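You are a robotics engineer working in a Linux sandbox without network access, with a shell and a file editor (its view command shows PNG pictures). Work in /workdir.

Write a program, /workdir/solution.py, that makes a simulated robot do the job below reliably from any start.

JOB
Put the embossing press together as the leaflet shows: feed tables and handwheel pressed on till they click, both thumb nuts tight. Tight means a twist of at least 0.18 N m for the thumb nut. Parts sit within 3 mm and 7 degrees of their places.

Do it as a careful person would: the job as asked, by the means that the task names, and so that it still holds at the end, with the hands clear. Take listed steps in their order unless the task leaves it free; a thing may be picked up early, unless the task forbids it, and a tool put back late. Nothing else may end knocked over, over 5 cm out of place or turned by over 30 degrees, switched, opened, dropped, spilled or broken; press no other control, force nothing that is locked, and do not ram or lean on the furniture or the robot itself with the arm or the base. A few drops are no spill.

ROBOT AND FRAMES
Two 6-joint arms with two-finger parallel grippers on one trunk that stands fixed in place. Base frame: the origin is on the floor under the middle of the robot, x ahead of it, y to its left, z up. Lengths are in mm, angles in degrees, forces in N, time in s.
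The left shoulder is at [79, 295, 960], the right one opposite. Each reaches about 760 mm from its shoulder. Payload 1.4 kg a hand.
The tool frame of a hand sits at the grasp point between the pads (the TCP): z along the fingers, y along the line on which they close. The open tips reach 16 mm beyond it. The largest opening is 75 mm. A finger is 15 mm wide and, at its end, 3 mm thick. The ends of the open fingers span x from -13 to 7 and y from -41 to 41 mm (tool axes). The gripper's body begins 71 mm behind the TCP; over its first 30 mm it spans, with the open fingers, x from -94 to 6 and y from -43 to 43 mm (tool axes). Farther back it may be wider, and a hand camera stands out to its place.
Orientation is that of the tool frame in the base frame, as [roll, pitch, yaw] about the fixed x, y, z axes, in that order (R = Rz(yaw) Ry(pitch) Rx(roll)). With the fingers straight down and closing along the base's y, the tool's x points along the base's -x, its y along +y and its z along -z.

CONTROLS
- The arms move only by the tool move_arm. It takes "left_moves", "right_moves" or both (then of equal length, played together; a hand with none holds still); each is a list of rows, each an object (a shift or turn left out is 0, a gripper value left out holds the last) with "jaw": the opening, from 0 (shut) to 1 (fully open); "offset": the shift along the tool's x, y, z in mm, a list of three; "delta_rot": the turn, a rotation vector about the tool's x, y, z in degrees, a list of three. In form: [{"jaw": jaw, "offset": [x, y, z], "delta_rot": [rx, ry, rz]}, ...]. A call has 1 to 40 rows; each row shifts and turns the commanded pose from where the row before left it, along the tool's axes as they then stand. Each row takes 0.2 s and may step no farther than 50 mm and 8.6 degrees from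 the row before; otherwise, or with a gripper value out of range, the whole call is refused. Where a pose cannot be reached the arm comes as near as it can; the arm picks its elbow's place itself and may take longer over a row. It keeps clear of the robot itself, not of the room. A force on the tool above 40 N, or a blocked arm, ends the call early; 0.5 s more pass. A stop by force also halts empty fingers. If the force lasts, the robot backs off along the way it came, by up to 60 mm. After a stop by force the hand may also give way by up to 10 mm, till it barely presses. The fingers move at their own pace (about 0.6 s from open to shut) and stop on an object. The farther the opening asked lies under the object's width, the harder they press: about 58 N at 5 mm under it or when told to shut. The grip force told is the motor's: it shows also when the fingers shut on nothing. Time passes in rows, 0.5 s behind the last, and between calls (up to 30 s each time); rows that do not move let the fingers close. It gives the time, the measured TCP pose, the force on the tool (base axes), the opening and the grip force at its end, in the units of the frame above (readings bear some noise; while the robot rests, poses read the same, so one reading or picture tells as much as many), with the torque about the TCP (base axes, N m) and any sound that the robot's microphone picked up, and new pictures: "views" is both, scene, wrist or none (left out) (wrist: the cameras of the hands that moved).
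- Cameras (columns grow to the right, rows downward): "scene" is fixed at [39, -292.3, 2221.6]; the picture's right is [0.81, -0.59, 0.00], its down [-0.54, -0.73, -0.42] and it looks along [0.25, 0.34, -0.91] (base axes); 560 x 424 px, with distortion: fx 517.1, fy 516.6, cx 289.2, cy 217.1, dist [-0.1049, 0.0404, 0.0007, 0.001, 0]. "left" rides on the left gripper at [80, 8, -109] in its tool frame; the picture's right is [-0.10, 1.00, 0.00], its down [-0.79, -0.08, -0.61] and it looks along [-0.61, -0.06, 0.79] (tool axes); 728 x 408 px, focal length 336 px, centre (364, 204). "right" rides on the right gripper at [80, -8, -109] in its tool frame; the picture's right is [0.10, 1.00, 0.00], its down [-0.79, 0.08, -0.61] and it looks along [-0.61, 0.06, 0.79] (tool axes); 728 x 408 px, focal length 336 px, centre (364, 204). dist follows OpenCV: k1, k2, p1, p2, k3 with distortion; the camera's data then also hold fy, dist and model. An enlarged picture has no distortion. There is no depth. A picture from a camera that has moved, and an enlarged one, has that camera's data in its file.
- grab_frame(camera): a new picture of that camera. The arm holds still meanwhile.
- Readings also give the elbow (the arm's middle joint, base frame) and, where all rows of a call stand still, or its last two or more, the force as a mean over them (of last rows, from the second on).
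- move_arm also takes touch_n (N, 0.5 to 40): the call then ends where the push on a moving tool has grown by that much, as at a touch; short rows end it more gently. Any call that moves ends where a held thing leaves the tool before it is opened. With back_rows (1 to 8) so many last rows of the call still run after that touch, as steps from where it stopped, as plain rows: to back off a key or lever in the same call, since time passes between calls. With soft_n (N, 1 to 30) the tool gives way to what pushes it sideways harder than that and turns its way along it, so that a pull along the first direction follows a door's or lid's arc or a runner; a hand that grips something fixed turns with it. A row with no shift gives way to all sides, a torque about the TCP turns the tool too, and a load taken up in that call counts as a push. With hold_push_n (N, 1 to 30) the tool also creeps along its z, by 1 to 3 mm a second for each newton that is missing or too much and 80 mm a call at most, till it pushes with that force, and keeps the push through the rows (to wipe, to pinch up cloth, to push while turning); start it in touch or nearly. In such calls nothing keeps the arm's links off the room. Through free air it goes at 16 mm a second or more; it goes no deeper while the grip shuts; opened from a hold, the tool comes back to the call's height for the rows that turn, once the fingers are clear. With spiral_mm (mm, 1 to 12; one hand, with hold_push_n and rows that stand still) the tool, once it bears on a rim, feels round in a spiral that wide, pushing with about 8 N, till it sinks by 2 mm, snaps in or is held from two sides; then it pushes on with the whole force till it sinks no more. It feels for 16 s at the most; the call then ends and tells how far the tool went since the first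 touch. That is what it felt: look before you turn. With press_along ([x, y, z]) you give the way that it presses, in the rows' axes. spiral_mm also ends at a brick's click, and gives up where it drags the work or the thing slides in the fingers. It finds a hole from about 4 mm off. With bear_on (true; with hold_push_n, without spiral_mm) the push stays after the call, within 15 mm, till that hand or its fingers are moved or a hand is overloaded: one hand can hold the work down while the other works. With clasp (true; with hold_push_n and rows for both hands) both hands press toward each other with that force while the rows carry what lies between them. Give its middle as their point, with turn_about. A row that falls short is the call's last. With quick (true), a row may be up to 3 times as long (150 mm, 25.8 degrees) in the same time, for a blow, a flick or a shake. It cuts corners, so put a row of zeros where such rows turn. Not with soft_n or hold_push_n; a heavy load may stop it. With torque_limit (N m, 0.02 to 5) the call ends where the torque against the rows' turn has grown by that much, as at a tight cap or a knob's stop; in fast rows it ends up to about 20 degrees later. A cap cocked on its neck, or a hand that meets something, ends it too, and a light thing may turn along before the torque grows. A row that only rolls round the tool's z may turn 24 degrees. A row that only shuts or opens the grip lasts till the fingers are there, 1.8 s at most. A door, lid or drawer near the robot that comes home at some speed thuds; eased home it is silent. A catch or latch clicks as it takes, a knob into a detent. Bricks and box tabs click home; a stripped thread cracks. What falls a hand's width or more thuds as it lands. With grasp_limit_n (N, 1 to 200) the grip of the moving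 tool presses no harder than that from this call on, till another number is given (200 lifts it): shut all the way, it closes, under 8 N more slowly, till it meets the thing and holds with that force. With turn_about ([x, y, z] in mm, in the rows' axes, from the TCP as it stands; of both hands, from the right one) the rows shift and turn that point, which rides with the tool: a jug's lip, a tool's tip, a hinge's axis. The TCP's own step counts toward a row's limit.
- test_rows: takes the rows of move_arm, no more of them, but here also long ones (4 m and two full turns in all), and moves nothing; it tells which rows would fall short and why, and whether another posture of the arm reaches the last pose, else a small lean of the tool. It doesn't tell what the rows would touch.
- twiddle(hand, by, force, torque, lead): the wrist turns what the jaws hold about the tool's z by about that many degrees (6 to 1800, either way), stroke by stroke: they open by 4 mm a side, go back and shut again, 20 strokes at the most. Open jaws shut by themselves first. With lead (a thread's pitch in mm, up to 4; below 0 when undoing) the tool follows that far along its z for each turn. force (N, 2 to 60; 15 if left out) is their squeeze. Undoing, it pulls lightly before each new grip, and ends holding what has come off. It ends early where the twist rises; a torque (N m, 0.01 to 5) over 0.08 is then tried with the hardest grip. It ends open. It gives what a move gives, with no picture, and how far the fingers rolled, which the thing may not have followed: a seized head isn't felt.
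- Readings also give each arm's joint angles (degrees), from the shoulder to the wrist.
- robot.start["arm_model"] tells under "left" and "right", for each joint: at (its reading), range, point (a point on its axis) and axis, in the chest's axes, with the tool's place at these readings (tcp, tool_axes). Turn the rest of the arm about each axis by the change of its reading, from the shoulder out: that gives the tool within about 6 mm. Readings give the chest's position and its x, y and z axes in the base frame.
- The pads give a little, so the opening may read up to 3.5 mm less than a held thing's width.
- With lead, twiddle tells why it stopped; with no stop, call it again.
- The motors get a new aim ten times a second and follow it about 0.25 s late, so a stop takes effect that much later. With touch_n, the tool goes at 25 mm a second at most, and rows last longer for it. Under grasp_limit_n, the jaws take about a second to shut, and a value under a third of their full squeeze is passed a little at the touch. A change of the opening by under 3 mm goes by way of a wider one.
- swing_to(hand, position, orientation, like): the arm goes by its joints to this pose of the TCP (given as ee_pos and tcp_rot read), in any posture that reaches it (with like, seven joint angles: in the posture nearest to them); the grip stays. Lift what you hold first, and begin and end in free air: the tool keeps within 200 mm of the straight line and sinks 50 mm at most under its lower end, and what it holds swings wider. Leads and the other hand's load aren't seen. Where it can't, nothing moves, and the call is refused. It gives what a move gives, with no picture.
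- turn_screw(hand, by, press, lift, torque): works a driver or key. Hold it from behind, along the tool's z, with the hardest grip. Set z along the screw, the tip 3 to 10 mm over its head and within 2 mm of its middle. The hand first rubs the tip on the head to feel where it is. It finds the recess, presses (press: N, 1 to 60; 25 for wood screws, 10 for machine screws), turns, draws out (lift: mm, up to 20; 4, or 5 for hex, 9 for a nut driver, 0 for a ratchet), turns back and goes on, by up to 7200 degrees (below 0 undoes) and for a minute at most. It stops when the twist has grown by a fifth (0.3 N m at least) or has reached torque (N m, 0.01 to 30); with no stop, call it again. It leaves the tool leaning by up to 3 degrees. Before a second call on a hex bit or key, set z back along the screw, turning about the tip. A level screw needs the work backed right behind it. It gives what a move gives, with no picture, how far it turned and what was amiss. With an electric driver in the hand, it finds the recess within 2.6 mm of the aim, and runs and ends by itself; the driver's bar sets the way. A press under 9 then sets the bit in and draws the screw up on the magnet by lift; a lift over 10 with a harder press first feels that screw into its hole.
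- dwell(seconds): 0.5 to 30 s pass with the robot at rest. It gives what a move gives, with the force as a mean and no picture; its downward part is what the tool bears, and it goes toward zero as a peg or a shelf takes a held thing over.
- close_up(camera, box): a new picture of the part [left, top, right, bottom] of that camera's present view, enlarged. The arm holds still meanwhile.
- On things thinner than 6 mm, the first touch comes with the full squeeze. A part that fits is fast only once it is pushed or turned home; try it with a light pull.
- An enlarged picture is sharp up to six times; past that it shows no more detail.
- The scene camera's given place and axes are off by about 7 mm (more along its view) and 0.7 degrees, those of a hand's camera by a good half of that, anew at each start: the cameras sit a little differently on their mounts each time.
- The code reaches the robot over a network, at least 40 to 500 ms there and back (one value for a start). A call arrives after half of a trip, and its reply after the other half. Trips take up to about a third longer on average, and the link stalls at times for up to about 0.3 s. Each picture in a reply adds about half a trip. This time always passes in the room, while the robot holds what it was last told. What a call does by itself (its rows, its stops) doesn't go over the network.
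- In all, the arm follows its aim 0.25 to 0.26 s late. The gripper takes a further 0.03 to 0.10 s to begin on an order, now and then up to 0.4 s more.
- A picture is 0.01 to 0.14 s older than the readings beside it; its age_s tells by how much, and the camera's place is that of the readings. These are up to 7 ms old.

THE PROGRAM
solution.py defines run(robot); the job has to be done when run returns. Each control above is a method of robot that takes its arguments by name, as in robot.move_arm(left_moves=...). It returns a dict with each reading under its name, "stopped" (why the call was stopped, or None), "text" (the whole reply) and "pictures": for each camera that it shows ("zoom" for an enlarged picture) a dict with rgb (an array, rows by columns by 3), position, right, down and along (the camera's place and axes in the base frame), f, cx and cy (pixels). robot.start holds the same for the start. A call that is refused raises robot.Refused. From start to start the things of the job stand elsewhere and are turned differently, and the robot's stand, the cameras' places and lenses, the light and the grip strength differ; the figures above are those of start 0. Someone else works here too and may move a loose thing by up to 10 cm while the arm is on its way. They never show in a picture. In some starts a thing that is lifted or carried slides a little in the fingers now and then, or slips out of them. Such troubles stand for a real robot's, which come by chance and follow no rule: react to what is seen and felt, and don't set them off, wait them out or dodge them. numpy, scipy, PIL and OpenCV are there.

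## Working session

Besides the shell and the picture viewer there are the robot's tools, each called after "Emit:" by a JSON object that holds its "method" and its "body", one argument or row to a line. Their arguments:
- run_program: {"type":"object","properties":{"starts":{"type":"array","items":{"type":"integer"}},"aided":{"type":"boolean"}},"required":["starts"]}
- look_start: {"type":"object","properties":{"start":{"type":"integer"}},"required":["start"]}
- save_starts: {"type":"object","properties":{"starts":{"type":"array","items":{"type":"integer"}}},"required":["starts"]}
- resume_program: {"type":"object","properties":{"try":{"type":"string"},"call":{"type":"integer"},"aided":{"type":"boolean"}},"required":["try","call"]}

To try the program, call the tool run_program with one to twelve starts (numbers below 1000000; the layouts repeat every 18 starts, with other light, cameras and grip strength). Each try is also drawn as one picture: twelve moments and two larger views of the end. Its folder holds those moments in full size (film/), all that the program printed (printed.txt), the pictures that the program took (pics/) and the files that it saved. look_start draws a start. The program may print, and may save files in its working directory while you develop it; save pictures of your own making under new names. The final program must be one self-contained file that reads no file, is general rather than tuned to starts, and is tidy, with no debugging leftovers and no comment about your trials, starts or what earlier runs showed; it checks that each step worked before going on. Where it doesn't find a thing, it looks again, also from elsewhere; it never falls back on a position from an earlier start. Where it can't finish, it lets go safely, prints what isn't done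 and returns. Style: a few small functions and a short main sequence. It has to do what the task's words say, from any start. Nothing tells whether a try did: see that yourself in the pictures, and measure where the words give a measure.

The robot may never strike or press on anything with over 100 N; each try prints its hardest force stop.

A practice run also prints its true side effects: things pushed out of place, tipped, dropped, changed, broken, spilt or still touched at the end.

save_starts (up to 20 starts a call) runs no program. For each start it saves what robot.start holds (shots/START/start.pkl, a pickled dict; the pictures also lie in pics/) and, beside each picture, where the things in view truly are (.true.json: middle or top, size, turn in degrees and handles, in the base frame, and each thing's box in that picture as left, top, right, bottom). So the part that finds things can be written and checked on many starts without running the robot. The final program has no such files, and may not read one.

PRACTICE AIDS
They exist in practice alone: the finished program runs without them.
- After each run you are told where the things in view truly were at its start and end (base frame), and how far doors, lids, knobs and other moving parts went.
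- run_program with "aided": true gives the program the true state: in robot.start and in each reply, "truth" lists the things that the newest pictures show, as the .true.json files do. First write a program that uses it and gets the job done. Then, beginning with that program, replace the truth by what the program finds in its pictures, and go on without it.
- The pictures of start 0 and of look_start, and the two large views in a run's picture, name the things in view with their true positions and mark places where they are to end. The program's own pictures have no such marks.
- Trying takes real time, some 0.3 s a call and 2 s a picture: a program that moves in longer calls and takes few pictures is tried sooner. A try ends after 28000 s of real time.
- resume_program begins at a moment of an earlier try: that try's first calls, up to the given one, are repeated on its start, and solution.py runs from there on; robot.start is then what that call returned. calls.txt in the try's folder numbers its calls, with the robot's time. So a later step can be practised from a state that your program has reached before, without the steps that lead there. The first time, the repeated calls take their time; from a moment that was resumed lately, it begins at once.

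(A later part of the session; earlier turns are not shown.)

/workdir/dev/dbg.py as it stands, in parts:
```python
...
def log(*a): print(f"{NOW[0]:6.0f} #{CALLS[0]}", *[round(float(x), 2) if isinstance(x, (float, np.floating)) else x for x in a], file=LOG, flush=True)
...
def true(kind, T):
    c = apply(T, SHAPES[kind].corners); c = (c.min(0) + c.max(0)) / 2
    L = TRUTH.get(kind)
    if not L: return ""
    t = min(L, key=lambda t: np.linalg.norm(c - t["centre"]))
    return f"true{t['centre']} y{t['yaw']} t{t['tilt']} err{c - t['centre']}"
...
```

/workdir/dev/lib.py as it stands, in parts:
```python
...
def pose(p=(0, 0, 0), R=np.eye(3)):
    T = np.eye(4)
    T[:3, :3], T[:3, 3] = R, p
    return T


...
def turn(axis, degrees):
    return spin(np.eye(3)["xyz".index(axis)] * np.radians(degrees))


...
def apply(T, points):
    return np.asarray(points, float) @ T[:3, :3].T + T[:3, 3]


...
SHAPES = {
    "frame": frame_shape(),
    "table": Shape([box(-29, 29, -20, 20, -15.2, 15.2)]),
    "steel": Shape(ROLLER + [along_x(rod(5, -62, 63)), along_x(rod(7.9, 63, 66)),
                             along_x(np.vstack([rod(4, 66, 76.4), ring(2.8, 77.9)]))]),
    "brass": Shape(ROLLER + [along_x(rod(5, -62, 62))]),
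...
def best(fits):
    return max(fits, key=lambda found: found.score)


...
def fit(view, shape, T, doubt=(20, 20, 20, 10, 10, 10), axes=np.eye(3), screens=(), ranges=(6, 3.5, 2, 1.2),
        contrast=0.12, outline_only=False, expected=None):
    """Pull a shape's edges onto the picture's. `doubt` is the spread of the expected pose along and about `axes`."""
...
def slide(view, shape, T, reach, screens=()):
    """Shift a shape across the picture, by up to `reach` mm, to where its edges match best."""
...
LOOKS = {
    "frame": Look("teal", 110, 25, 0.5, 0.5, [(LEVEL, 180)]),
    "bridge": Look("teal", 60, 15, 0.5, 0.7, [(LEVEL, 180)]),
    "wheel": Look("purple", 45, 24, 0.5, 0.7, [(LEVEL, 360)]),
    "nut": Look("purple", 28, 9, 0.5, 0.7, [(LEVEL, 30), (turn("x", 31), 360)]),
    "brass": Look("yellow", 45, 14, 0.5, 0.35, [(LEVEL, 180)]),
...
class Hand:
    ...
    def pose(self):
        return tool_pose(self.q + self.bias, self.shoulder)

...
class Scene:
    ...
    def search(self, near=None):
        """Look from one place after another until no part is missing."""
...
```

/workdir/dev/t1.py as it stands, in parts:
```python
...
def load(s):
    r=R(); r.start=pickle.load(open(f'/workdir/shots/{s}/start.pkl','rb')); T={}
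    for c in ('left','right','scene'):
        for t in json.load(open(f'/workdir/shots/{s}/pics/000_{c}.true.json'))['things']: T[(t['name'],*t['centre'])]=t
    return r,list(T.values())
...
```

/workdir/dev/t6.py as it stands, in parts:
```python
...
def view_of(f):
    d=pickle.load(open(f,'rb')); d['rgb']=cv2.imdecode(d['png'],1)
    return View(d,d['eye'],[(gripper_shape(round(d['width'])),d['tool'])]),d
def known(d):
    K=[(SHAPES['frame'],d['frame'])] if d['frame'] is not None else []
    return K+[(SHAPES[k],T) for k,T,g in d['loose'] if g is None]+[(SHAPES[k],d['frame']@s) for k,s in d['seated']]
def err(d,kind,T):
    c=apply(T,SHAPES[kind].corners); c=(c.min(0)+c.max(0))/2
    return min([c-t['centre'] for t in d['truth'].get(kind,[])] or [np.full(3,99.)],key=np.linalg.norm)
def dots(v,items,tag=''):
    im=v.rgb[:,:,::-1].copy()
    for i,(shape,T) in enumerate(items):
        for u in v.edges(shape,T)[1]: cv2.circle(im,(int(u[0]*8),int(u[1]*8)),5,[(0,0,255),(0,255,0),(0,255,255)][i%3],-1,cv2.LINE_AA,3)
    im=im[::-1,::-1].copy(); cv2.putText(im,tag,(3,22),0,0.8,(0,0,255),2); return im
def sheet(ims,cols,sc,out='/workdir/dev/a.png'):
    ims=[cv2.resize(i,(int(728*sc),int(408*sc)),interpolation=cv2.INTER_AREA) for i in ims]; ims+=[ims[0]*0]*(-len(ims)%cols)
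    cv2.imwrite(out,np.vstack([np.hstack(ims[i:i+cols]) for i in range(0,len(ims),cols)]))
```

```bash
cd /workdir && cat dev/t6.py dev/t4.py dev/m.py; ls runs/016_start5 | head -150 | tr '\n' ' '
```

```text
"""offline: saved views"""
import sys,pickle,glob,time,re; sys.path.insert(0,'/workdir/dev')
from lib import *
np.set_printoptions(precision=2,suppress=True,linewidth=190)
def view_of(f):
    d=pickle.load(open(f,'rb')); d['rgb']=cv2.imdecode(d['png'],1)
    return View(d,d['eye'],[(gripper_shape(round(d['width'])),d['tool'])]),d
def known(d):
    K=[(SHAPES['frame'],d['frame'])] if d['frame'] is not None else []
    return K+[(SHAPES[k],T) for k,T,g in d['loose'] if g is None]+[(SHAPES[k],d['frame']@s) for k,s in d['seated']]
def err(d,kind,T):
    c=apply(T,SHAPES[kind].corners); c=(c.min(0)+c.max(0))/2
    return min([c-t['centre'] for t in d['truth'].get(kind,[])] or [np.full(3,99.)],key=np.linalg.norm)
def dots(v,items,tag=''):
    im=v.rgb[:,:,::-1].copy()
    for i,(shape,T) in enumerate(items):
        for u in v.edges(shape,T)[1]: cv2.circle(im,(int(u[0]*8),int(u[1]*8)),5,[(0,0,255),(0,255,0),(0,255,255)][i%3],-1,cv2.LINE_AA,3)
    im=im[::-1,::-1].copy(); cv2.putText(im,tag,(3,22),0,0.8,(0,0,255),2); return im
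def sheet(ims,cols,sc,out='/workdir/dev/a.png'):
    ims=[cv2.resize(i,(int(728*sc),int(408*sc)),interpolation=cv2.INTER_AREA) for i in ims]; ims+=[ims[0]*0]*(-len(ims)%cols)
    cv2.imwrite(out,np.vstack([np.hstack(ims[i:i+cols]) for i in range(0,len(ims),cols)]))
"""offline: whole plan on true layouts"""
from t2 import layout
from t1 import *
def sim(s,rng,flip=False):
    H,B,F,P=layout(s,rng); r,_=load(s); sc=Scene(r); sc.board.T=B; sc.frame.T=F; sc.loose=P; t=time.time()
    sc.rests=[(SHAPES['rest'],B@shift(75,-195))]
    out=[f'{s:2d} {F[:2,3].round()} d{frame_discomfort(F):.1f}']
    for kind,_,_,seats in STEPS:
        m,path=plan_carry(sc) if kind in('table','steel') else (None,None)
        if m:
            sc.frame.T=m.goal; out.append(f'CARRY {m.hand.side[0]}{m.grasp.tilt} c{m.cost:.1f} {m.goal[:2,3].round()} y{np.degrees(np.arctan2(m.goal[1,0],m.goal[0,0])):.0f} d{frame_discomfort(m.goal):.1f} room{clearance(SHAPES["frame"],m.goal,sc.things(sc.frame)+sc.rests,45):.0f} h{path[0][2,3]-F[2,3]:.0f} ({time.time()-t:.0f}s)')
        for i in range(7):
            free=[x for x in seats if all(apart(x,p.seat)[0]>5 for p in sc.seated)]
            if not free: break
            try: m=choose(sc,kind,free)
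            except Trouble as e: out.append('FAIL '+kind); sc.seat([p for p in sc.loose if p.kind==kind][0],free[0]); continue
            out.append(f'{kind[:2]}{">" if m.seat is None else " "}{m.hand.side[0]}{m.cost:.0f}')
            if m.seat is None: m.part.T=moved(lying(m.part.shape,turn('z',np.degrees(np.arctan2(m.goal[1,0],m.goal[0,0]))),766),[*m.goal[:2,3],0]) if abs(m.goal[2,2])>.9 else m.goal
            else: sc.seat(m.part,m.seat)
    print('|'.join(out),round(time.time()-t),flush=True)
for s in map(int,sys.argv[1:]): sim(s,np.random.default_rng(s))
#!/usr/bin/env python3
"""montage: m.py out cols scale [rot] files..."""
import sys,cv2,numpy as np,os
out,cols,sc=sys.argv[1],int(sys.argv[2]),float(sys.argv[3]); fs=sys.argv[4:]
rot=fs[0]=='rot'
if rot: fs=fs[1:]
ims=[]
for f in fs:
    crop=None
    if '@' in f: f,c=f.split('@'); crop=[int(x) for x in c.split(',')]
    im=cv2.imread(f)
    if crop: im=im[crop[1]:crop[3],crop[0]:crop[2]]
    if rot: im=im[::-1,::-1].copy()
    im=cv2.resize(im,None,fx=sc,fy=sc,interpolation=cv2.INTER_CUBIC if sc>1 else cv2.INTER_AREA)
    cv2.putText(im,os.path.basename(f)[:-4],(3,14),0,0.5,(0,0,255),1); ims.append(im)
H=max(i.shape[0] for i in ims);W=max(i.shape[1] for i in ims)
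M=np.zeros((H*((len(ims)+cols-1)//cols),W*cols,3),np.uint8)
for k,i in enumerate(ims): M[k//cols*H:k//cols*H+i.shape[0],k%cols*W:k%cols*W+i.shape[1]]=i
cv2.imwrite(out,M)
calls.txt film film.png log.txt o001_wide.jpg o001_wide.pkl o002_wide.jpg o002_wide.pkl o003_r_frame.jpg o003_r_frame.pkl o004_r_frame.jpg o004_r_frame.pkl o005_l_frame.jpg o005_l_frame.pkl o006_l_frame.jpg o006_l_frame.pkl o007_wide.jpg o007_wide.pkl o008_l_frame.jpg o008_l_frame.pkl o009_l_frame.jpg o009_l_frame.pkl o010_wide.jpg o010_wide.pkl o011_r_bridge.jpg o011_r_bridge.pkl o012_r_wheel.jpg o012_r_wheel.pkl o013_r_wheel.jpg o013_r_wheel.pkl o014_r_brass.jpg o014_r_brass.pkl o015_r_table.jpg o015_r_table.pkl o016_r_table.jpg o016_r_table.pkl o017_r_table.jpg o017_r_table.pkl o018_r_steel.jpg o018_r_steel.pkl o019_r_nut.jpg o019_r_nut.pkl o020_r_block.jpg o020_r_block.pkl o021_r_block.jpg o021_r_block.pkl o022_r_block.jpg o022_r_block.pkl o023_r_block.jpg o023_r_block.pkl o024_r_block.jpg o024_r_block.pkl o025_r_block.jpg o025_r_block.pkl o026_r_block.jpg o026_r_block.pkl o027_r_block.jpg o027_r_block.pkl o028_wide.jpg o028_wide.pkl o029_r_wheel.jpg o029_r_wheel.pkl o030_r_wheel.jpg o030_r_wheel.pkl o031_r_wheel.jpg o031_r_wheel.pkl o032_r_wheel.jpg o032_r_wheel.pkl o033_r_nut.jpg o033_r_nut.pkl o034_r_block.jpg o034_r_block.pkl o035_r_block.jpg o035_r_block.pkl o036_l_table.jpg o036_l_table.pkl o037_l_frame.jpg o037_l_frame.pkl o038_l_frame.jpg o038_l_frame.pkl o039_l_frame.jpg o039_l_frame.pkl o040_s_table.jpg o040_s_table.pkl o041_l_table.jpg o041_l_table.pkl o042_l_frame.jpg o042_l_frame.pkl o043_l_frame.jpg o043_l_frame.pkl o044_l_frame.jpg o044_l_frame.pkl o045_l_frame.jpg o045_l_frame.pkl o046_s_table.jpg o046_s_table.pkl o047_l_steel.jpg o047_l_steel.pkl o048_l_frame.jpg o048_l_frame.pkl o049_l_frame.jpg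 o049_l_frame.pkl o050_l_frame.jpg o050_l_frame.pkl o051_l_frame.jpg o051_l_frame.pkl o052_l_frame.jpg o052_l_frame.pkl o053_s_steel.jpg o053_s_steel.pkl o054_l_block.jpg o054_l_block.pkl o055_l_frame.jpg o055_l_frame.pkl o056_l_frame.jpg o056_l_frame.pkl o057_l_frame.jpg o057_l_frame.pkl o058_l_frame.jpg o058_l_frame.pkl o059_s_block.jpg o059_s_block.pkl o060_l_frame.jpg o060_l_frame.pkl o061_l_frame.jpg o061_l_frame.pkl o062_l_frame.jpg o062_l_frame.pkl o063_l_frame.jpg o063_l_frame.pkl o064_l_frame.jpg o064_l_frame.pkl o065_l_frame.jpg o065_l_frame.pkl o066_l_frame.jpg o066_l_frame.pkl o067_l_frame.jpg o067_l_frame.pkl o068_l_frame.jpg o068_l_frame.pkl pics printed.txt solution.py 
```

```bash
cd /workdir/runs/016_start5 && python3 ../../dev/m.py /workdir/dev/a.png 2 1 o054_l_block.jpg o055_l_frame.jpg o056_l_frame.jpg o057_l_frame.jpg o058_l_frame.jpg o059_s_block.jpg
```

```text
(no output)
```

View /workdir/dev/a.png

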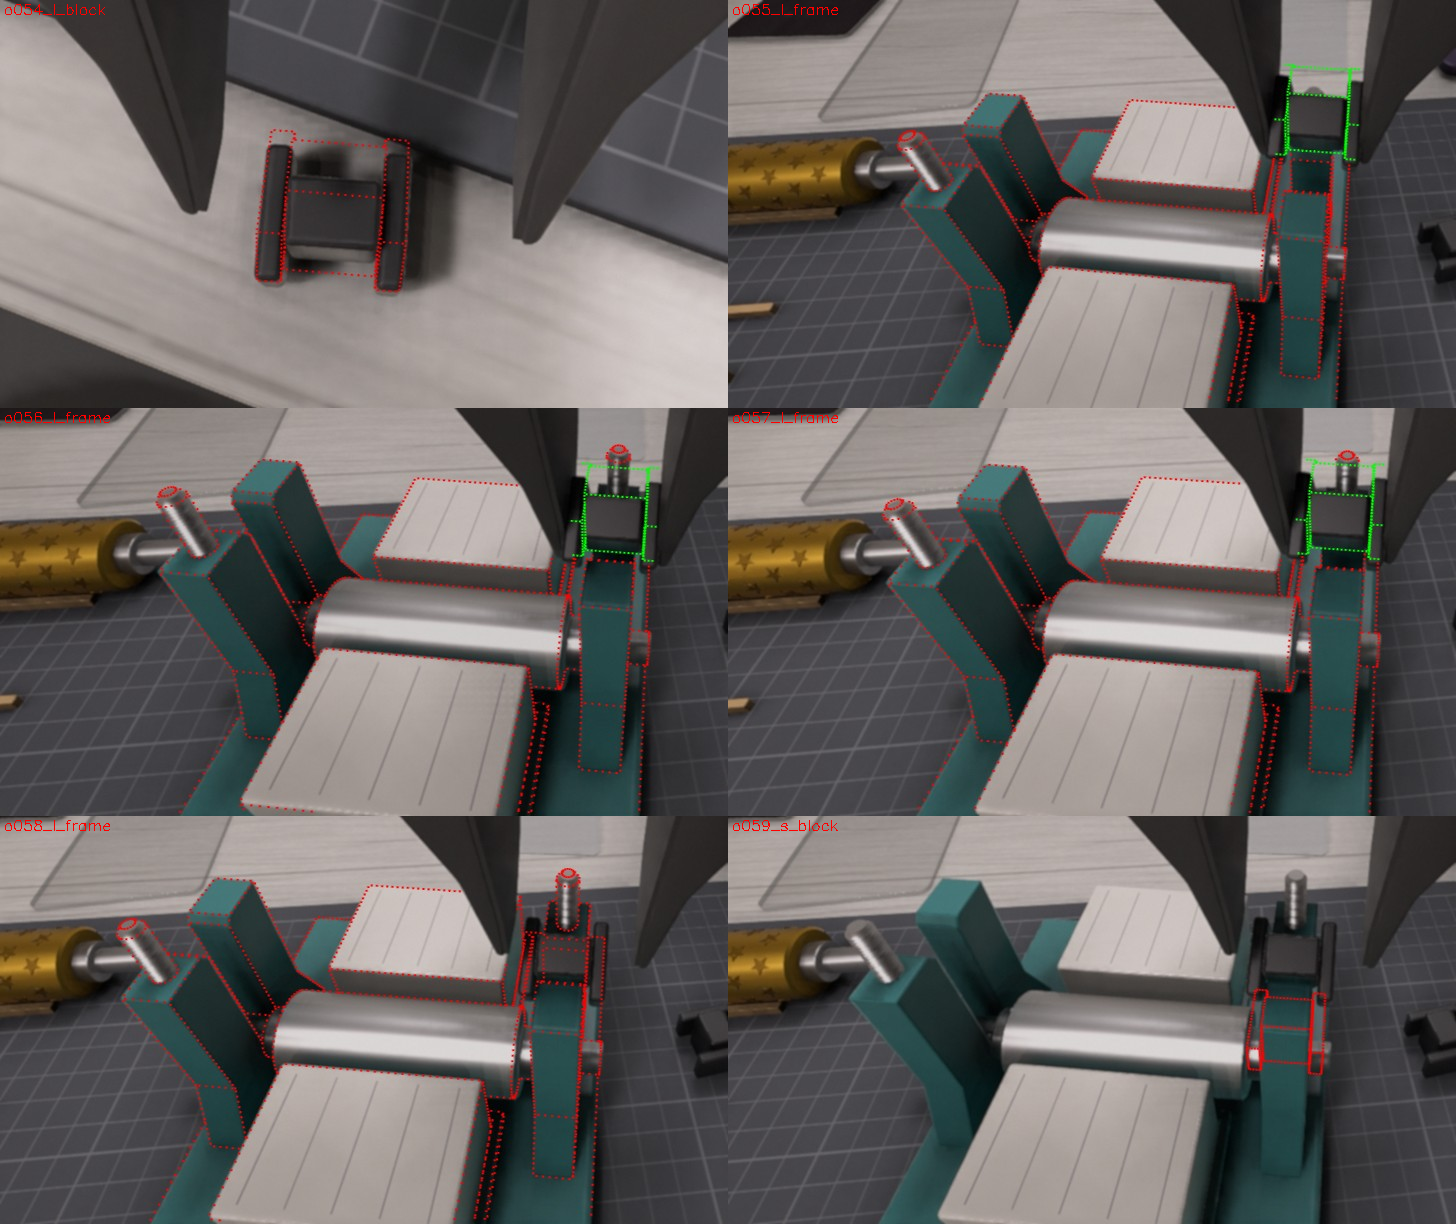

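```bash
cd /workdir && cat src/[0-9]*.py > dev/lib.py && cat > dev/b1.py <<'E'
from t6 import *
fs=sorted(glob.glob('/workdir/runs/01[56]_*/o*_l_block.pkl'))
ims=[]
for f in fs:
    v,d=view_of(f); T=d['items'][0]; S=SHAPES['block']; K=[k for k in known(d) if k[0] is not S]
    c=apply(T,S.middle); t=min(d['truth']['block'],key=lambda t:np.linalg.norm(c-t['centre']))
    out=[];eye=v.eye[:3,3]
    for rest,period in LOOKS['block'].rests:
        sl=[slide(v,S,pose(c)@turn('z',y)@rest,12,K) for y in np.arange(0,period,15)]
        b=best(fit(v,S,s.T,(12,12,12,9,9,9),screens=K,ranges=(9,6,3.5,2,1.2)) for s in sorted(sl,key=lambda x:-x.score)[:4])
        out.append(b)
    print(f[14:],t['centre'],t['tilt'],' | '.join(f"{b.score:.2f} t{np.degrees(np.arccos(abs(b.T[2,2]))):.0f} z{apply(b.T,S.corners)[:,2].min():.0f}" for b in out))
    ims.append(dots(v,[(S,best(out).T)],f[14:]))
sheet(ims[:8],2,1)
E
cd dev && python3 b1.py; grep -h "block" ../runs/016_start*/log.txt | grep "PICK\|TROUBLE the\|held\|locate block" | cut -c1-200 | head -30
```

```text
016_start12/o123_l_block.pkl [398.0, -98.0, 775.0] 0 0.35 t3 z770 | 0.36 t33 z761 | 0.15 t40 z783 | 0.32 t84 z762 | 0.37 t88 z760
016_start5/o054_l_block.pkl [269.0, -161.0, 769.0] 0 0.62 t2 z752 | 0.55 t40 z753 | 0.31 t51 z746 | 0.50 t86 z746 | 0.48 t89 z751
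016_start7/o048_l_block.pkl [468.0, 104.0, 775.0] 0 0.25 t3 z767 | 0.30 t35 z761 | 0.31 t44 z760 | 0.25 t89 z773 | 0.43 t89 z771
016_start7/o052_l_block.pkl [468.0, 104.0, 775.0] 0 0.33 t1 z776 | 0.31 t36 z767 | 0.38 t47 z771 | 0.25 t87 z765 | 0.30 t87 z771
016_start7/o071_l_block.pkl [541.0, -194.0, 770.0] 17 0.72 t14 z755 | 0.63 t25 z754 | 0.37 t42 z747 | 0.52 t90 z755 | 0.59 t89 z757
   675 #331 PICK block right cost 24.4 w21.4 tilt50 skew0 from [ 388.1 -238.6  779.4   91.5   86.7] to [ 292.  -111.5  775.3 -148.5   14. ] STAGE
   723 #339 locate block 18 0.0 0 moved [-0.3  4.  -0.1  4.2  0.3 -0.8] true[398.0, -98.0, 775.0] y-174.0 t0 err[ -10.2 -136.6    4.3] o123_l_block 0.2s
   723 #339 TROUBLE the block is not where it was | pick < install < persist
   136 #77 TROUBLE the right arm stopped: stopped in row 8 (right hand): the arm was blocked; the commanded pose is now the measured one | follow < glide < position_frame < persist
   268 #157 PICK block right cost 3.3 w21.4 tilt-10 skew0 from [ 285.5 -155.1  769.   -71.    32.5] to [405.7  31.9 812.4 -97.    0.8] SEAT
   285 #165 locate block 18 0.52 250 moved [-2.3  4.3 -5.4  3.2  0.9  0.8] true[269.0, -161.0, 769.0] y-74.0 t0 err[14.1 10.2 -5.4] o054_l_block 0.3s
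   107 #62 TROUBLE the left arm stopped: stopped in row 19 (left hand): the arm was blocked; the commanded pose is now the measured one | follow < glide < position_frame < persist
   260 #160 PICK block left cost 7.1 w21.4 tilt0 skew0 from [ 385.3  107.1  769.6 -116.3    1. ] to [356.4  23.8 814.5 -72.8   0.9] SEAT
   270 #166 locate block 18 0.08 183 moved [22.6  2.4  6.2  2.4 -7.3 -0.5] true[468.0, 104.0, 775.0] y60.0 t0 err[-60.1   5.5   0.8] o048_l_block 0.2s
   270 #166 TROUBLE the block is not where it was | pick < install < persist
   279 #174 PICK block left cost 7.6 w20 tilt-40 skew0 from [478.2 172.4 780.8  -7.5  47.4] to [358.4 123.4 775.4 -73.1   0. ] STAGE
   304 #179 locate block 18 0.3 252 moved [12.8  0.4 -0.1 -2.3 -0.7  6. ] true[468.0, 104.0, 775.0] y60.0 t0 err[23.1 68.7  5.7] o052_l_block 0.3s
   304 #179 TROUBLE the block is not where it was | pick < install < persist
   339 #208 PICK block right cost 3.0 w21.4 tilt0 skew0 from [ 529.7 -184.1  776.6 -170.5   11.9] to [386.3 -70.  816.2 -72.9   0.6] SEAT
   348 #213 locate block 18 0.67 271 moved [  7.3  -1.7 -11.7   4.   -3.1   5.8] true[541.0, -194.0, 770.0] y14.0 t17 err[-3.9  8.2 -5.2] o071_l_block 0.2s
```

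View /workdir/dev/a.png

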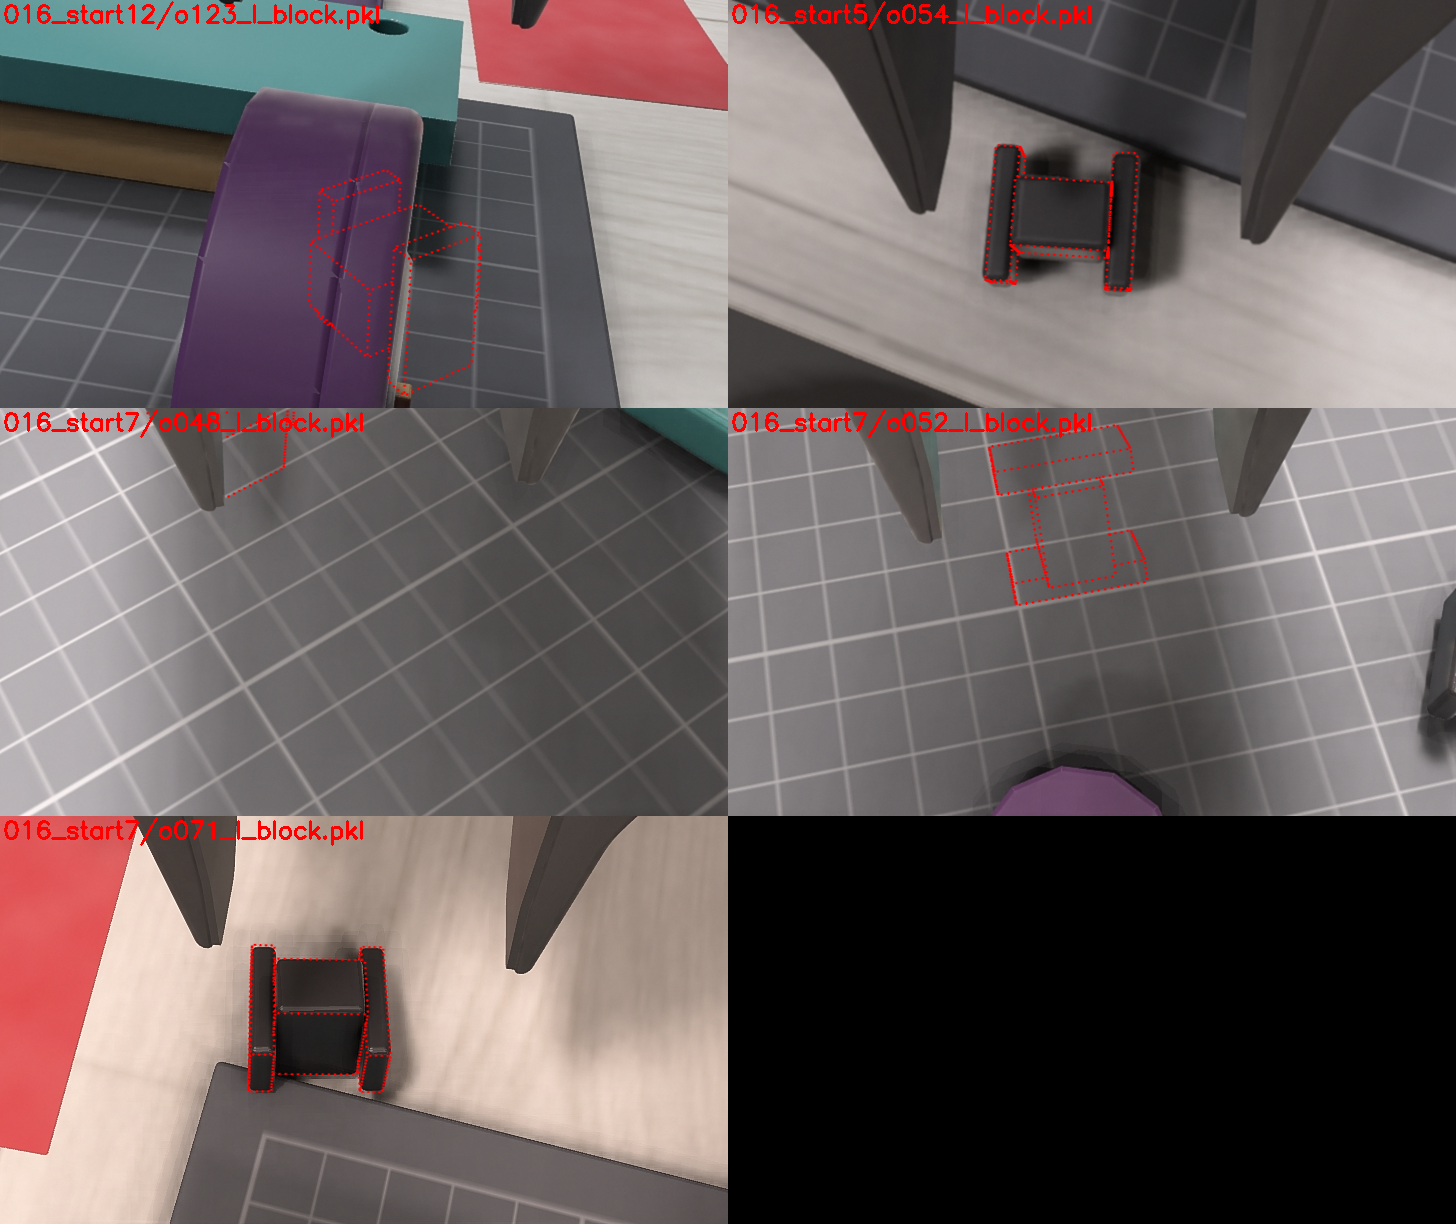

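```bash
cd /workdir && python3 - <<'E'
import json,glob
for s in range(0,18,2):
    for f in glob.glob(f'shots/{s}/pics/*scene*.true.json'):
        d=json.load(open(f))
        L=d if isinstance(d,list) else d.get('things',d)
        for t in L:
            if t['name'] in('bearing block','thumb nut'): print(s,{k:v for k,v in t.items() if k not in('box',)})
E
grep -h "relerr" runs/016_start*/log.txt | grep gauge | awk '{print $4}' | sort | uniq -c; grep -h "locate" runs/016_start*/log.txt | grep -v "locate frame" | sed -E 's/.*locate ([a-z]+) [0-9]+ ([0-9.]+) .*(true.*err\[[^]]*\]).*/\1 \2 \3/' | sort | head -50
```

```text
0 {'name': 'bearing block', 'centre': [398.0, -209.0, 769.0], 'size': [21.0, 20.0, 19.0], 'yaw': 89.0, 'tilt': 0, 'foot_top_z': [760.0, 779.0]}
0 {'name': 'bearing block', 'centre': [546.0, 13.0, 775.0], 'size': [21.0, 20.0, 19.0], 'yaw': 162.0, 'tilt': 0, 'foot_top_z': [766.0, 785.0]}
0 {'name': 'thumb nut', 'centre': [402.0, -53.0, 774.0], 'size': [28.0, 27.0, 16.0], 'yaw': -73.0, 'tilt': 0, 'foot_top_z': [766.0, 782.0]}
0 {'name': 'thumb nut', 'centre': [517.0, -195.0, 770.0], 'size': [28.0, 27.0, 16.0], 'yaw': -1.0, 'tilt': 30, 'foot_top_z': [755.0, 786.0]}
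2 {'name': 'bearing block', 'centre': [456.0, -292.0, 775.0], 'size': [21.0, 20.0, 19.0], 'yaw': -98.0, 'tilt': 0, 'foot_top_z': [766.0, 785.0]}
2 {'name': 'bearing block', 'centre': [465.0, -356.0, 771.0], 'size': [21.0, 20.0, 19.0], 'yaw': -97.0, 'tilt': 90, 'foot_top_z': [760.0, 781.0]}
2 {'name': 'thumb nut', 'centre': [598.0, -177.0, 774.0], 'size': [28.0, 27.0, 16.0], 'yaw': 55.0, 'tilt': 0, 'foot_top_z': [766.0, 782.0]}
2 {'name': 'thumb nut', 'centre': [415.0, 53.0, 768.0], 'size': [28.0, 27.0, 16.0], 'yaw': -160.0, 'tilt': 0, 'foot_top_z': [760.0, 776.0]}
4 {'name': 'bearing block', 'centre': [262.0, -205.0, 769.0], 'size': [21.0, 20.0, 19.0], 'yaw': -72.0, 'tilt': 0, 'foot_top_z': [760.0, 779.0]}
4 {'name': 'bearing block', 'centre': [306.0, -392.0, 769.0], 'size': [21.0, 20.0, 19.0], 'yaw': 157.0, 'tilt': 0, 'foot_top_z': [760.0, 779.0]}
4 {'name': 'thumb nut', 'centre': [401.0, -414.0, 768.0], 'size': [28.0, 27.0, 16.0], 'yaw': -96.0, 'tilt': 0, 'foot_top_z': [760.0, 776.0]}
4 {'name': 'thumb nut', 'centre': [266.0, -269.0, 768.0], 'size': [28.0, 27.0, 16.0], 'yaw': -98.0, 'tilt': 0, 'foot_top_z': [760.0, 776.0]}
6 {'name': 'bearing block', 'centre': [325.0, 103.0, 775.0], 'size': [21.0, 20.0, 19.0], 'yaw': 132.0, 'tilt': 0, 'foot_top_z': [766.0, 785.0]}
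6 {'name': 'bearing block', 'centre': [255.0, -1.0, 769.0], 'size': [21.0, 20.0, 19.0], 'yaw': -173.0, 'tilt': 0, 'foot_top_z': [760.0, 779.0]}
6 {'name': 'thumb nut', 'centre': [392.0, -304.0, 768.0], 'size': [28.0, 27.0, 16.0], 'yaw': 84.0, 'tilt': 0, 'foot_top_z': [760.0, 776.0]}
6 {'name': 'thumb nut', 'centre': [324.0, -190.0, 774.0], 'size': [28.0, 27.0, 16.0], 'yaw': 113.0, 'tilt': 0, 'foot_top_z': [766.0, 782.0]}
8 {'name': 'bearing block', 'centre': [259.0, -26.0, 769.0], 'size': [21.0, 20.0, 19.0], 'yaw': 88.0, 'tilt': 0, 'foot_top_z': [760.0, 779.0]}
8 {'name': 'bearing block', 'centre': [272.0, -148.0, 770.0], 'size': [21.0, 20.0, 19.0], 'yaw': 67.0, 'tilt': 30, 'foot_top_z': [757.0, 783.0]}
8 {'name': 'thumb nut', 'centre': [345.0, -104.0, 774.0], 'size': [28.0, 27.0, 16.0], 'yaw': 109.0, 'tilt': 0, 'foot_top_z': [766.0, 782.0]}
8 {'name': 'thumb nut', 'centre': [317.0, -234.0, 774.0], 'size': [28.0, 27.0, 16.0], 'yaw': 58.0, 'tilt': 0, 'foot_top_z': [766.0, 782.0]}
10 {'name': 'bearing block', 'centre': [307.0, 150.0, 769.0], 'size': [21.0, 20.0, 19.0], 'yaw': 62.0, 'tilt': 0, 'foot_top_z': [760.0, 779.0]}
10 {'name': 'bearing block', 'centre': [311.0, 56.0, 769.0], 'size': [21.0, 20.0, 19.0], 'yaw': 165.0, 'tilt': 0, 'foot_top_z': [760.0, 779.0]}
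10 {'name': 'thumb nut', 'centre': [389.0, -192.0, 771.0], 'size': [28.0, 27.0, 16.0], 'yaw': 68.0, 'tilt': 36, 'foot_top_z': [754.0, 788.0]}
10 {'name': 'thumb nut', 'centre': [490.0, -241.0, 768.0], 'size': [28.0, 27.0, 16.0], 'yaw': -78.0, 'tilt': 0, 'foot_top_z': [760.0, 776.0]}
12 {'name': 'bearing block', 'centre': [224.0, -40.0, 770.0], 'size': [21.0, 20.0, 19.0], 'yaw': -100.0, 'tilt': 13, 'foot_top_z': [759.0, 782.0]}
12 {'name': 'bearing block', 'centre': [398.0, -98.0, 775.0], 'size': [21.0, 20.0, 19.0], 'yaw': -174.0, 'tilt': 0, 'foot_top_z': [766.0, 785.0]}
12 {'name': 'thumb nut', 'centre': [286.0, -198.0, 774.0], 'size': [28.0, 27.0, 16.0], 'yaw': 142.0, 'tilt': 0, 'foot_top_z': [766.0, 782.0]}
12 {'name': 'thumb nut', 'centre': [226.0, -174.0, 770.0], 'size': [28.0, 27.0, 16.0], 'yaw': 59.0, 'tilt': 31, 'foot_top_z': [754.0, 787.0]}
14 {'name': 'bearing block', 'centre': [463.0, -160.0, 772.0], 'size': [21.0, 20.0, 19.0], 'yaw': -8.0, 'tilt': 36, 'foot_top_z': [758.0, 786.0]}
14 {'name': 'bearing block', 'centre': [286.0, -11.0, 775.0], 'size': [21.0, 20.0, 19.0], 'yaw': 13.0, 'tilt': 0, 'foot_top_z': [766.0, 785.0]}
14 {'name': 'thumb nut', 'centre': [448.0, -319.0, 774.0], 'size': [28.0, 27.0, 16.0], 'yaw': -51.0, 'tilt': 0, 'foot_top_z': [766.0, 782.0]}
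14 {'name': 'thumb nut', 'centre': [238.0, -124.0, 774.0], 'size': [28.0, 27.0, 16.0], 'yaw': -107.0, 'tilt': 0, 'foot_top_z': [766.0, 782.0]}
16 {'name': 'bearing block', 'centre': [454.0, -179.0, 775.0], 'size': [21.0, 20.0, 19.0], 'yaw': 173.0, 'tilt': 0, 'foot_top_z': [766.0, 785.0]}
16 {'name': 'bearing block', 'centre': [619.0, -38.0, 775.0], 'size': [21.0, 20.0, 19.0], 'yaw': 6.0, 'tilt': 0, 'foot_top_z': [766.0, 785.0]}
16 {'name': 'thumb nut', 'centre': [510.0, -84.0, 774.0], 'size': [28.0, 27.0, 16.0], 'yaw': -32.0, 'tilt': 0, 'foot_top_z': [766.0, 782.0]}
16 {'name': 'thumb nut', 'centre': [564.0, -327.0, 768.0], 'size': [28.0, 27.0, 16.0], 'yaw': -149.0, 'tilt': 0, 'foot_top_z': [760.0, 776.0]}
      7 block
     22 steel
     42 table
block 0.0 true[398.0, -98.0, 775.0] y-174.0 t0 err[ -10.2 -136.6    4.3]
block 0.08 true[468.0, 104.0, 775.0] y60.0 t0 err[-60.1   5.5   0.8]
block 0.3 true[468.0, 104.0, 775.0] y60.0 t0 err[23.1 68.7  5.7]
block 0.52 true[269.0, -161.0, 769.0] y-74.0 t0 err[14.1 10.2 -5.4]
block 0.67 true[541.0, -194.0, 770.0] y14.0 t17 err[-3.9  8.2 -5.2]
steel 0.56 true[451.0, 282.0, 780.0] y180.0 t90 err[-13.7   6.2   0.8]
steel 0.6 true[451.0, 282.0, 780.0] y180.0 t90 err[-15.9   2.3  -1.2]
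steel 0.61 true[351.0, 182.0, 780.0] y180.0 t90 err[-4.6  9.7 -0.4]
steel 0.62 true[401.0, 232.0, 780.0] y180.0 t90 err[-2.5 15.9 -1.5]
steel 0.62 true[551.0, 132.0, 780.0] y180.0 t90 err[-8.9  3.4 -2.9]
steel 0.66 true[551.0, 232.0, 780.0] y180.0 t90 err[-2.4 19.1 -0.4]
table 0.23 true[272.0, -20.0, 781.0] y121.0 t0 err[  9.3  66.7 -10.6]
table 0.3 true[443.0, 100.0, 796.0] y-91.0 t0 err[  64.  -290.4  -14.5]
table 0.39 true[443.0, 100.0, 796.0] y-91.0 t0 err[ 127.6 -233.5  -10.3]
table 0.44 true[365.0, 104.0, 781.0] y-95.0 t0 err[-5.6 35.5 16. ]
table 0.62 true[222.0, 217.0, 780.0] y-177.0 t9 err[ 2.3  8.4 -0. ]
table 0.64 true[324.0, 123.0, 780.0] y34.0 t8 err[-9.6 -0.   0.4]
table 0.68 true[418.0, 291.0, 779.0] y83.0 t9 err[-2.7 13.9 -3.2]
table 0.7 true[315.0, 322.0, 779.0] y96.0 t10 err[-13.1   3.9  -2.3]
table 0.71 true[298.0, 307.0, 781.0] y-39.0 t0 err[-4. 14. -3.]
table 0.72 true[274.0, 156.0, 780.0] y-163.0 t9 err[ 6.7 19.3  3. ]
table 0.77 true[345.0, 246.0, 781.0] y-129.0 t0 err[-11.6   2.7  -0.7]
table 0.77 true[365.0, 104.0, 781.0] y-95.0 t0 err[-13.3   2.2  -1.3]
table 0.79 true[469.0, 210.0, 781.0] y-162.0 t0 err[-9.5  5.2 -3.5]
table 0.8 true[343.0, 2.0, 798.0] y90.0 t4 err[ 0.6  4.7 -0.7]
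table 0.8 true[419.0, -148.0, 779.0] y101.0 t9 err[-4.1 -2.7  0.4]
table 0.82 true[413.0, 206.0, 775.0] y-89.0 t0 err[ 1.7 12.  -2. ]
table 0.86 true[272.0, -20.0, 781.0] y121.0 t0 err[ 1.8  7.7 -0.6]
table 0.87 true[288.0, -109.0, 781.0] y90.0 t0 err[3.7 2.1 0.1]
```

```bash
cd /workdir && cat dev/t7.py; cat > dev/b2.py <<'E'
from t6 import *
ims=[]
for L in sorted(glob.glob('/workdir/runs/016_*/log.txt')):
    lines=open(L).read().splitlines()
    for a,b in zip(lines,lines[1:]):
        if 'plausible True' in b:
            name=re.search(r'(o\d+_r_\w+)',a).group(1); f=L[:-7]+name+'.pkl'; v,d=view_of(f); k=name.split('_')[-1]; T=d['items'][0]
            e=err(d,k,T)
            if np.linalg.norm(e)>32: ims.append(dots(v,[(SHAPES[k],T)],f"{f[18:-4]} {d['score']:.2f}")); print(f[14:],d['score'],e,T[:3,3])
sheet(ims[:15],3,0.66)
E
cd dev; python3 b2.py
```

```text
from t6 import *
import collections
out=collections.defaultdict(list)
for f in sorted(glob.glob(f'/workdir/runs/{sys.argv[1]}_*/o*.pkl')):
    if 'wide' in f:
        v,d=view_of(f)
        if d['board'] is not None: ref=board_colour(v,d['board'])
    elif '_r_' in f and 'frame' not in f:
        v,d=view_of(f); kind=f.split('_')[-1][:-4]; T=d['items'][0]; sh=SHAPES[kind]
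        if d['score']<0.36: continue
        F=Fit(T,d['score'],count=len(v.edges(sh,T,known(d))[0])); ok=convincing(v,kind,F,ref); good=abs(err(d,kind,T)[:2]).max()<32
        c=v.image[silhouette(v,[(sh,T)])>silhouette(v,v.screens)]-ref
        if good or ok: out[kind].append(('' if ok==good else ' MISS' if good else ' FALSE')+(f.split('start')[1].replace('/o',':')[:5] if ok!=good else '')+'(%.2f %.2f)'%(tinted(LOOKS[kind].tint,c,c.mean(1)).mean(),fit(v,sh,T,ranges=(1.2,),outline_only=True).weakest))
for k in out: print(k,''.join(out[k]))
016_start0/o010_r_bridge.pkl 0.651338609267479 [-24.37  24.51  -2.21] [495.41 -70.64 776.96]
016_start0/o040_r_table.pkl 0.5012057132660236 [ 135.79 -314.51  -12.95] [ 510.79 -181.51  768.05]
016_start0/o124_r_table.pkl 0.54002230559293 [ 119.09 -235.71   -0.56] [ 562.09 -135.71  795.44]
016_start0/o134_r_table.pkl 0.576534514993104 [  53.95 -240.04  -11.98] [ 496.95 -140.04  784.02]
016_start12/o030_r_block.pkl 0.49713858263714655 [102.23 245.3    2.03] [326.23 205.3  772.03]
016_start12/o047_r_block.pkl 0.4651056881230877 [  -9.86 -140.63    4.41] [ 388.14 -238.63  779.41]
016_start12/o127_r_block.pkl 0.4750892459071693 [   1.29 -145.86   -4.56] [ 399.29 -243.86  770.44]
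016_start16/o011_r_bridge.pkl 0.5547125449258935 [ 3.29 59.44 11.23] [623.41 -85.5  790.72]
016_start16/o031_r_wheel.pkl 0.5778067561130534 [183.76  44.41   4.64] [ 724.84 -150.61  794.7 ]
016_start16/o035_r_block.pkl 0.45294922999827547 [ -14.36 -136.78   -3.83] [ 604.64 -174.78  771.17]
016_start5/o011_r_bridge.pkl 0.6292296689218461 [13.29 43.14  5.61] [ 483.15 -102.24  784.72]
016_start5/o032_r_wheel.pkl 0.6522347925957215 [176.92  38.97   9.82] [ 567.8  -156.    799.75]
016_start7/o022_r_block.pkl 0.45276157921139665 [86.22 70.38  5.76] [478.22 172.38 780.76]
```

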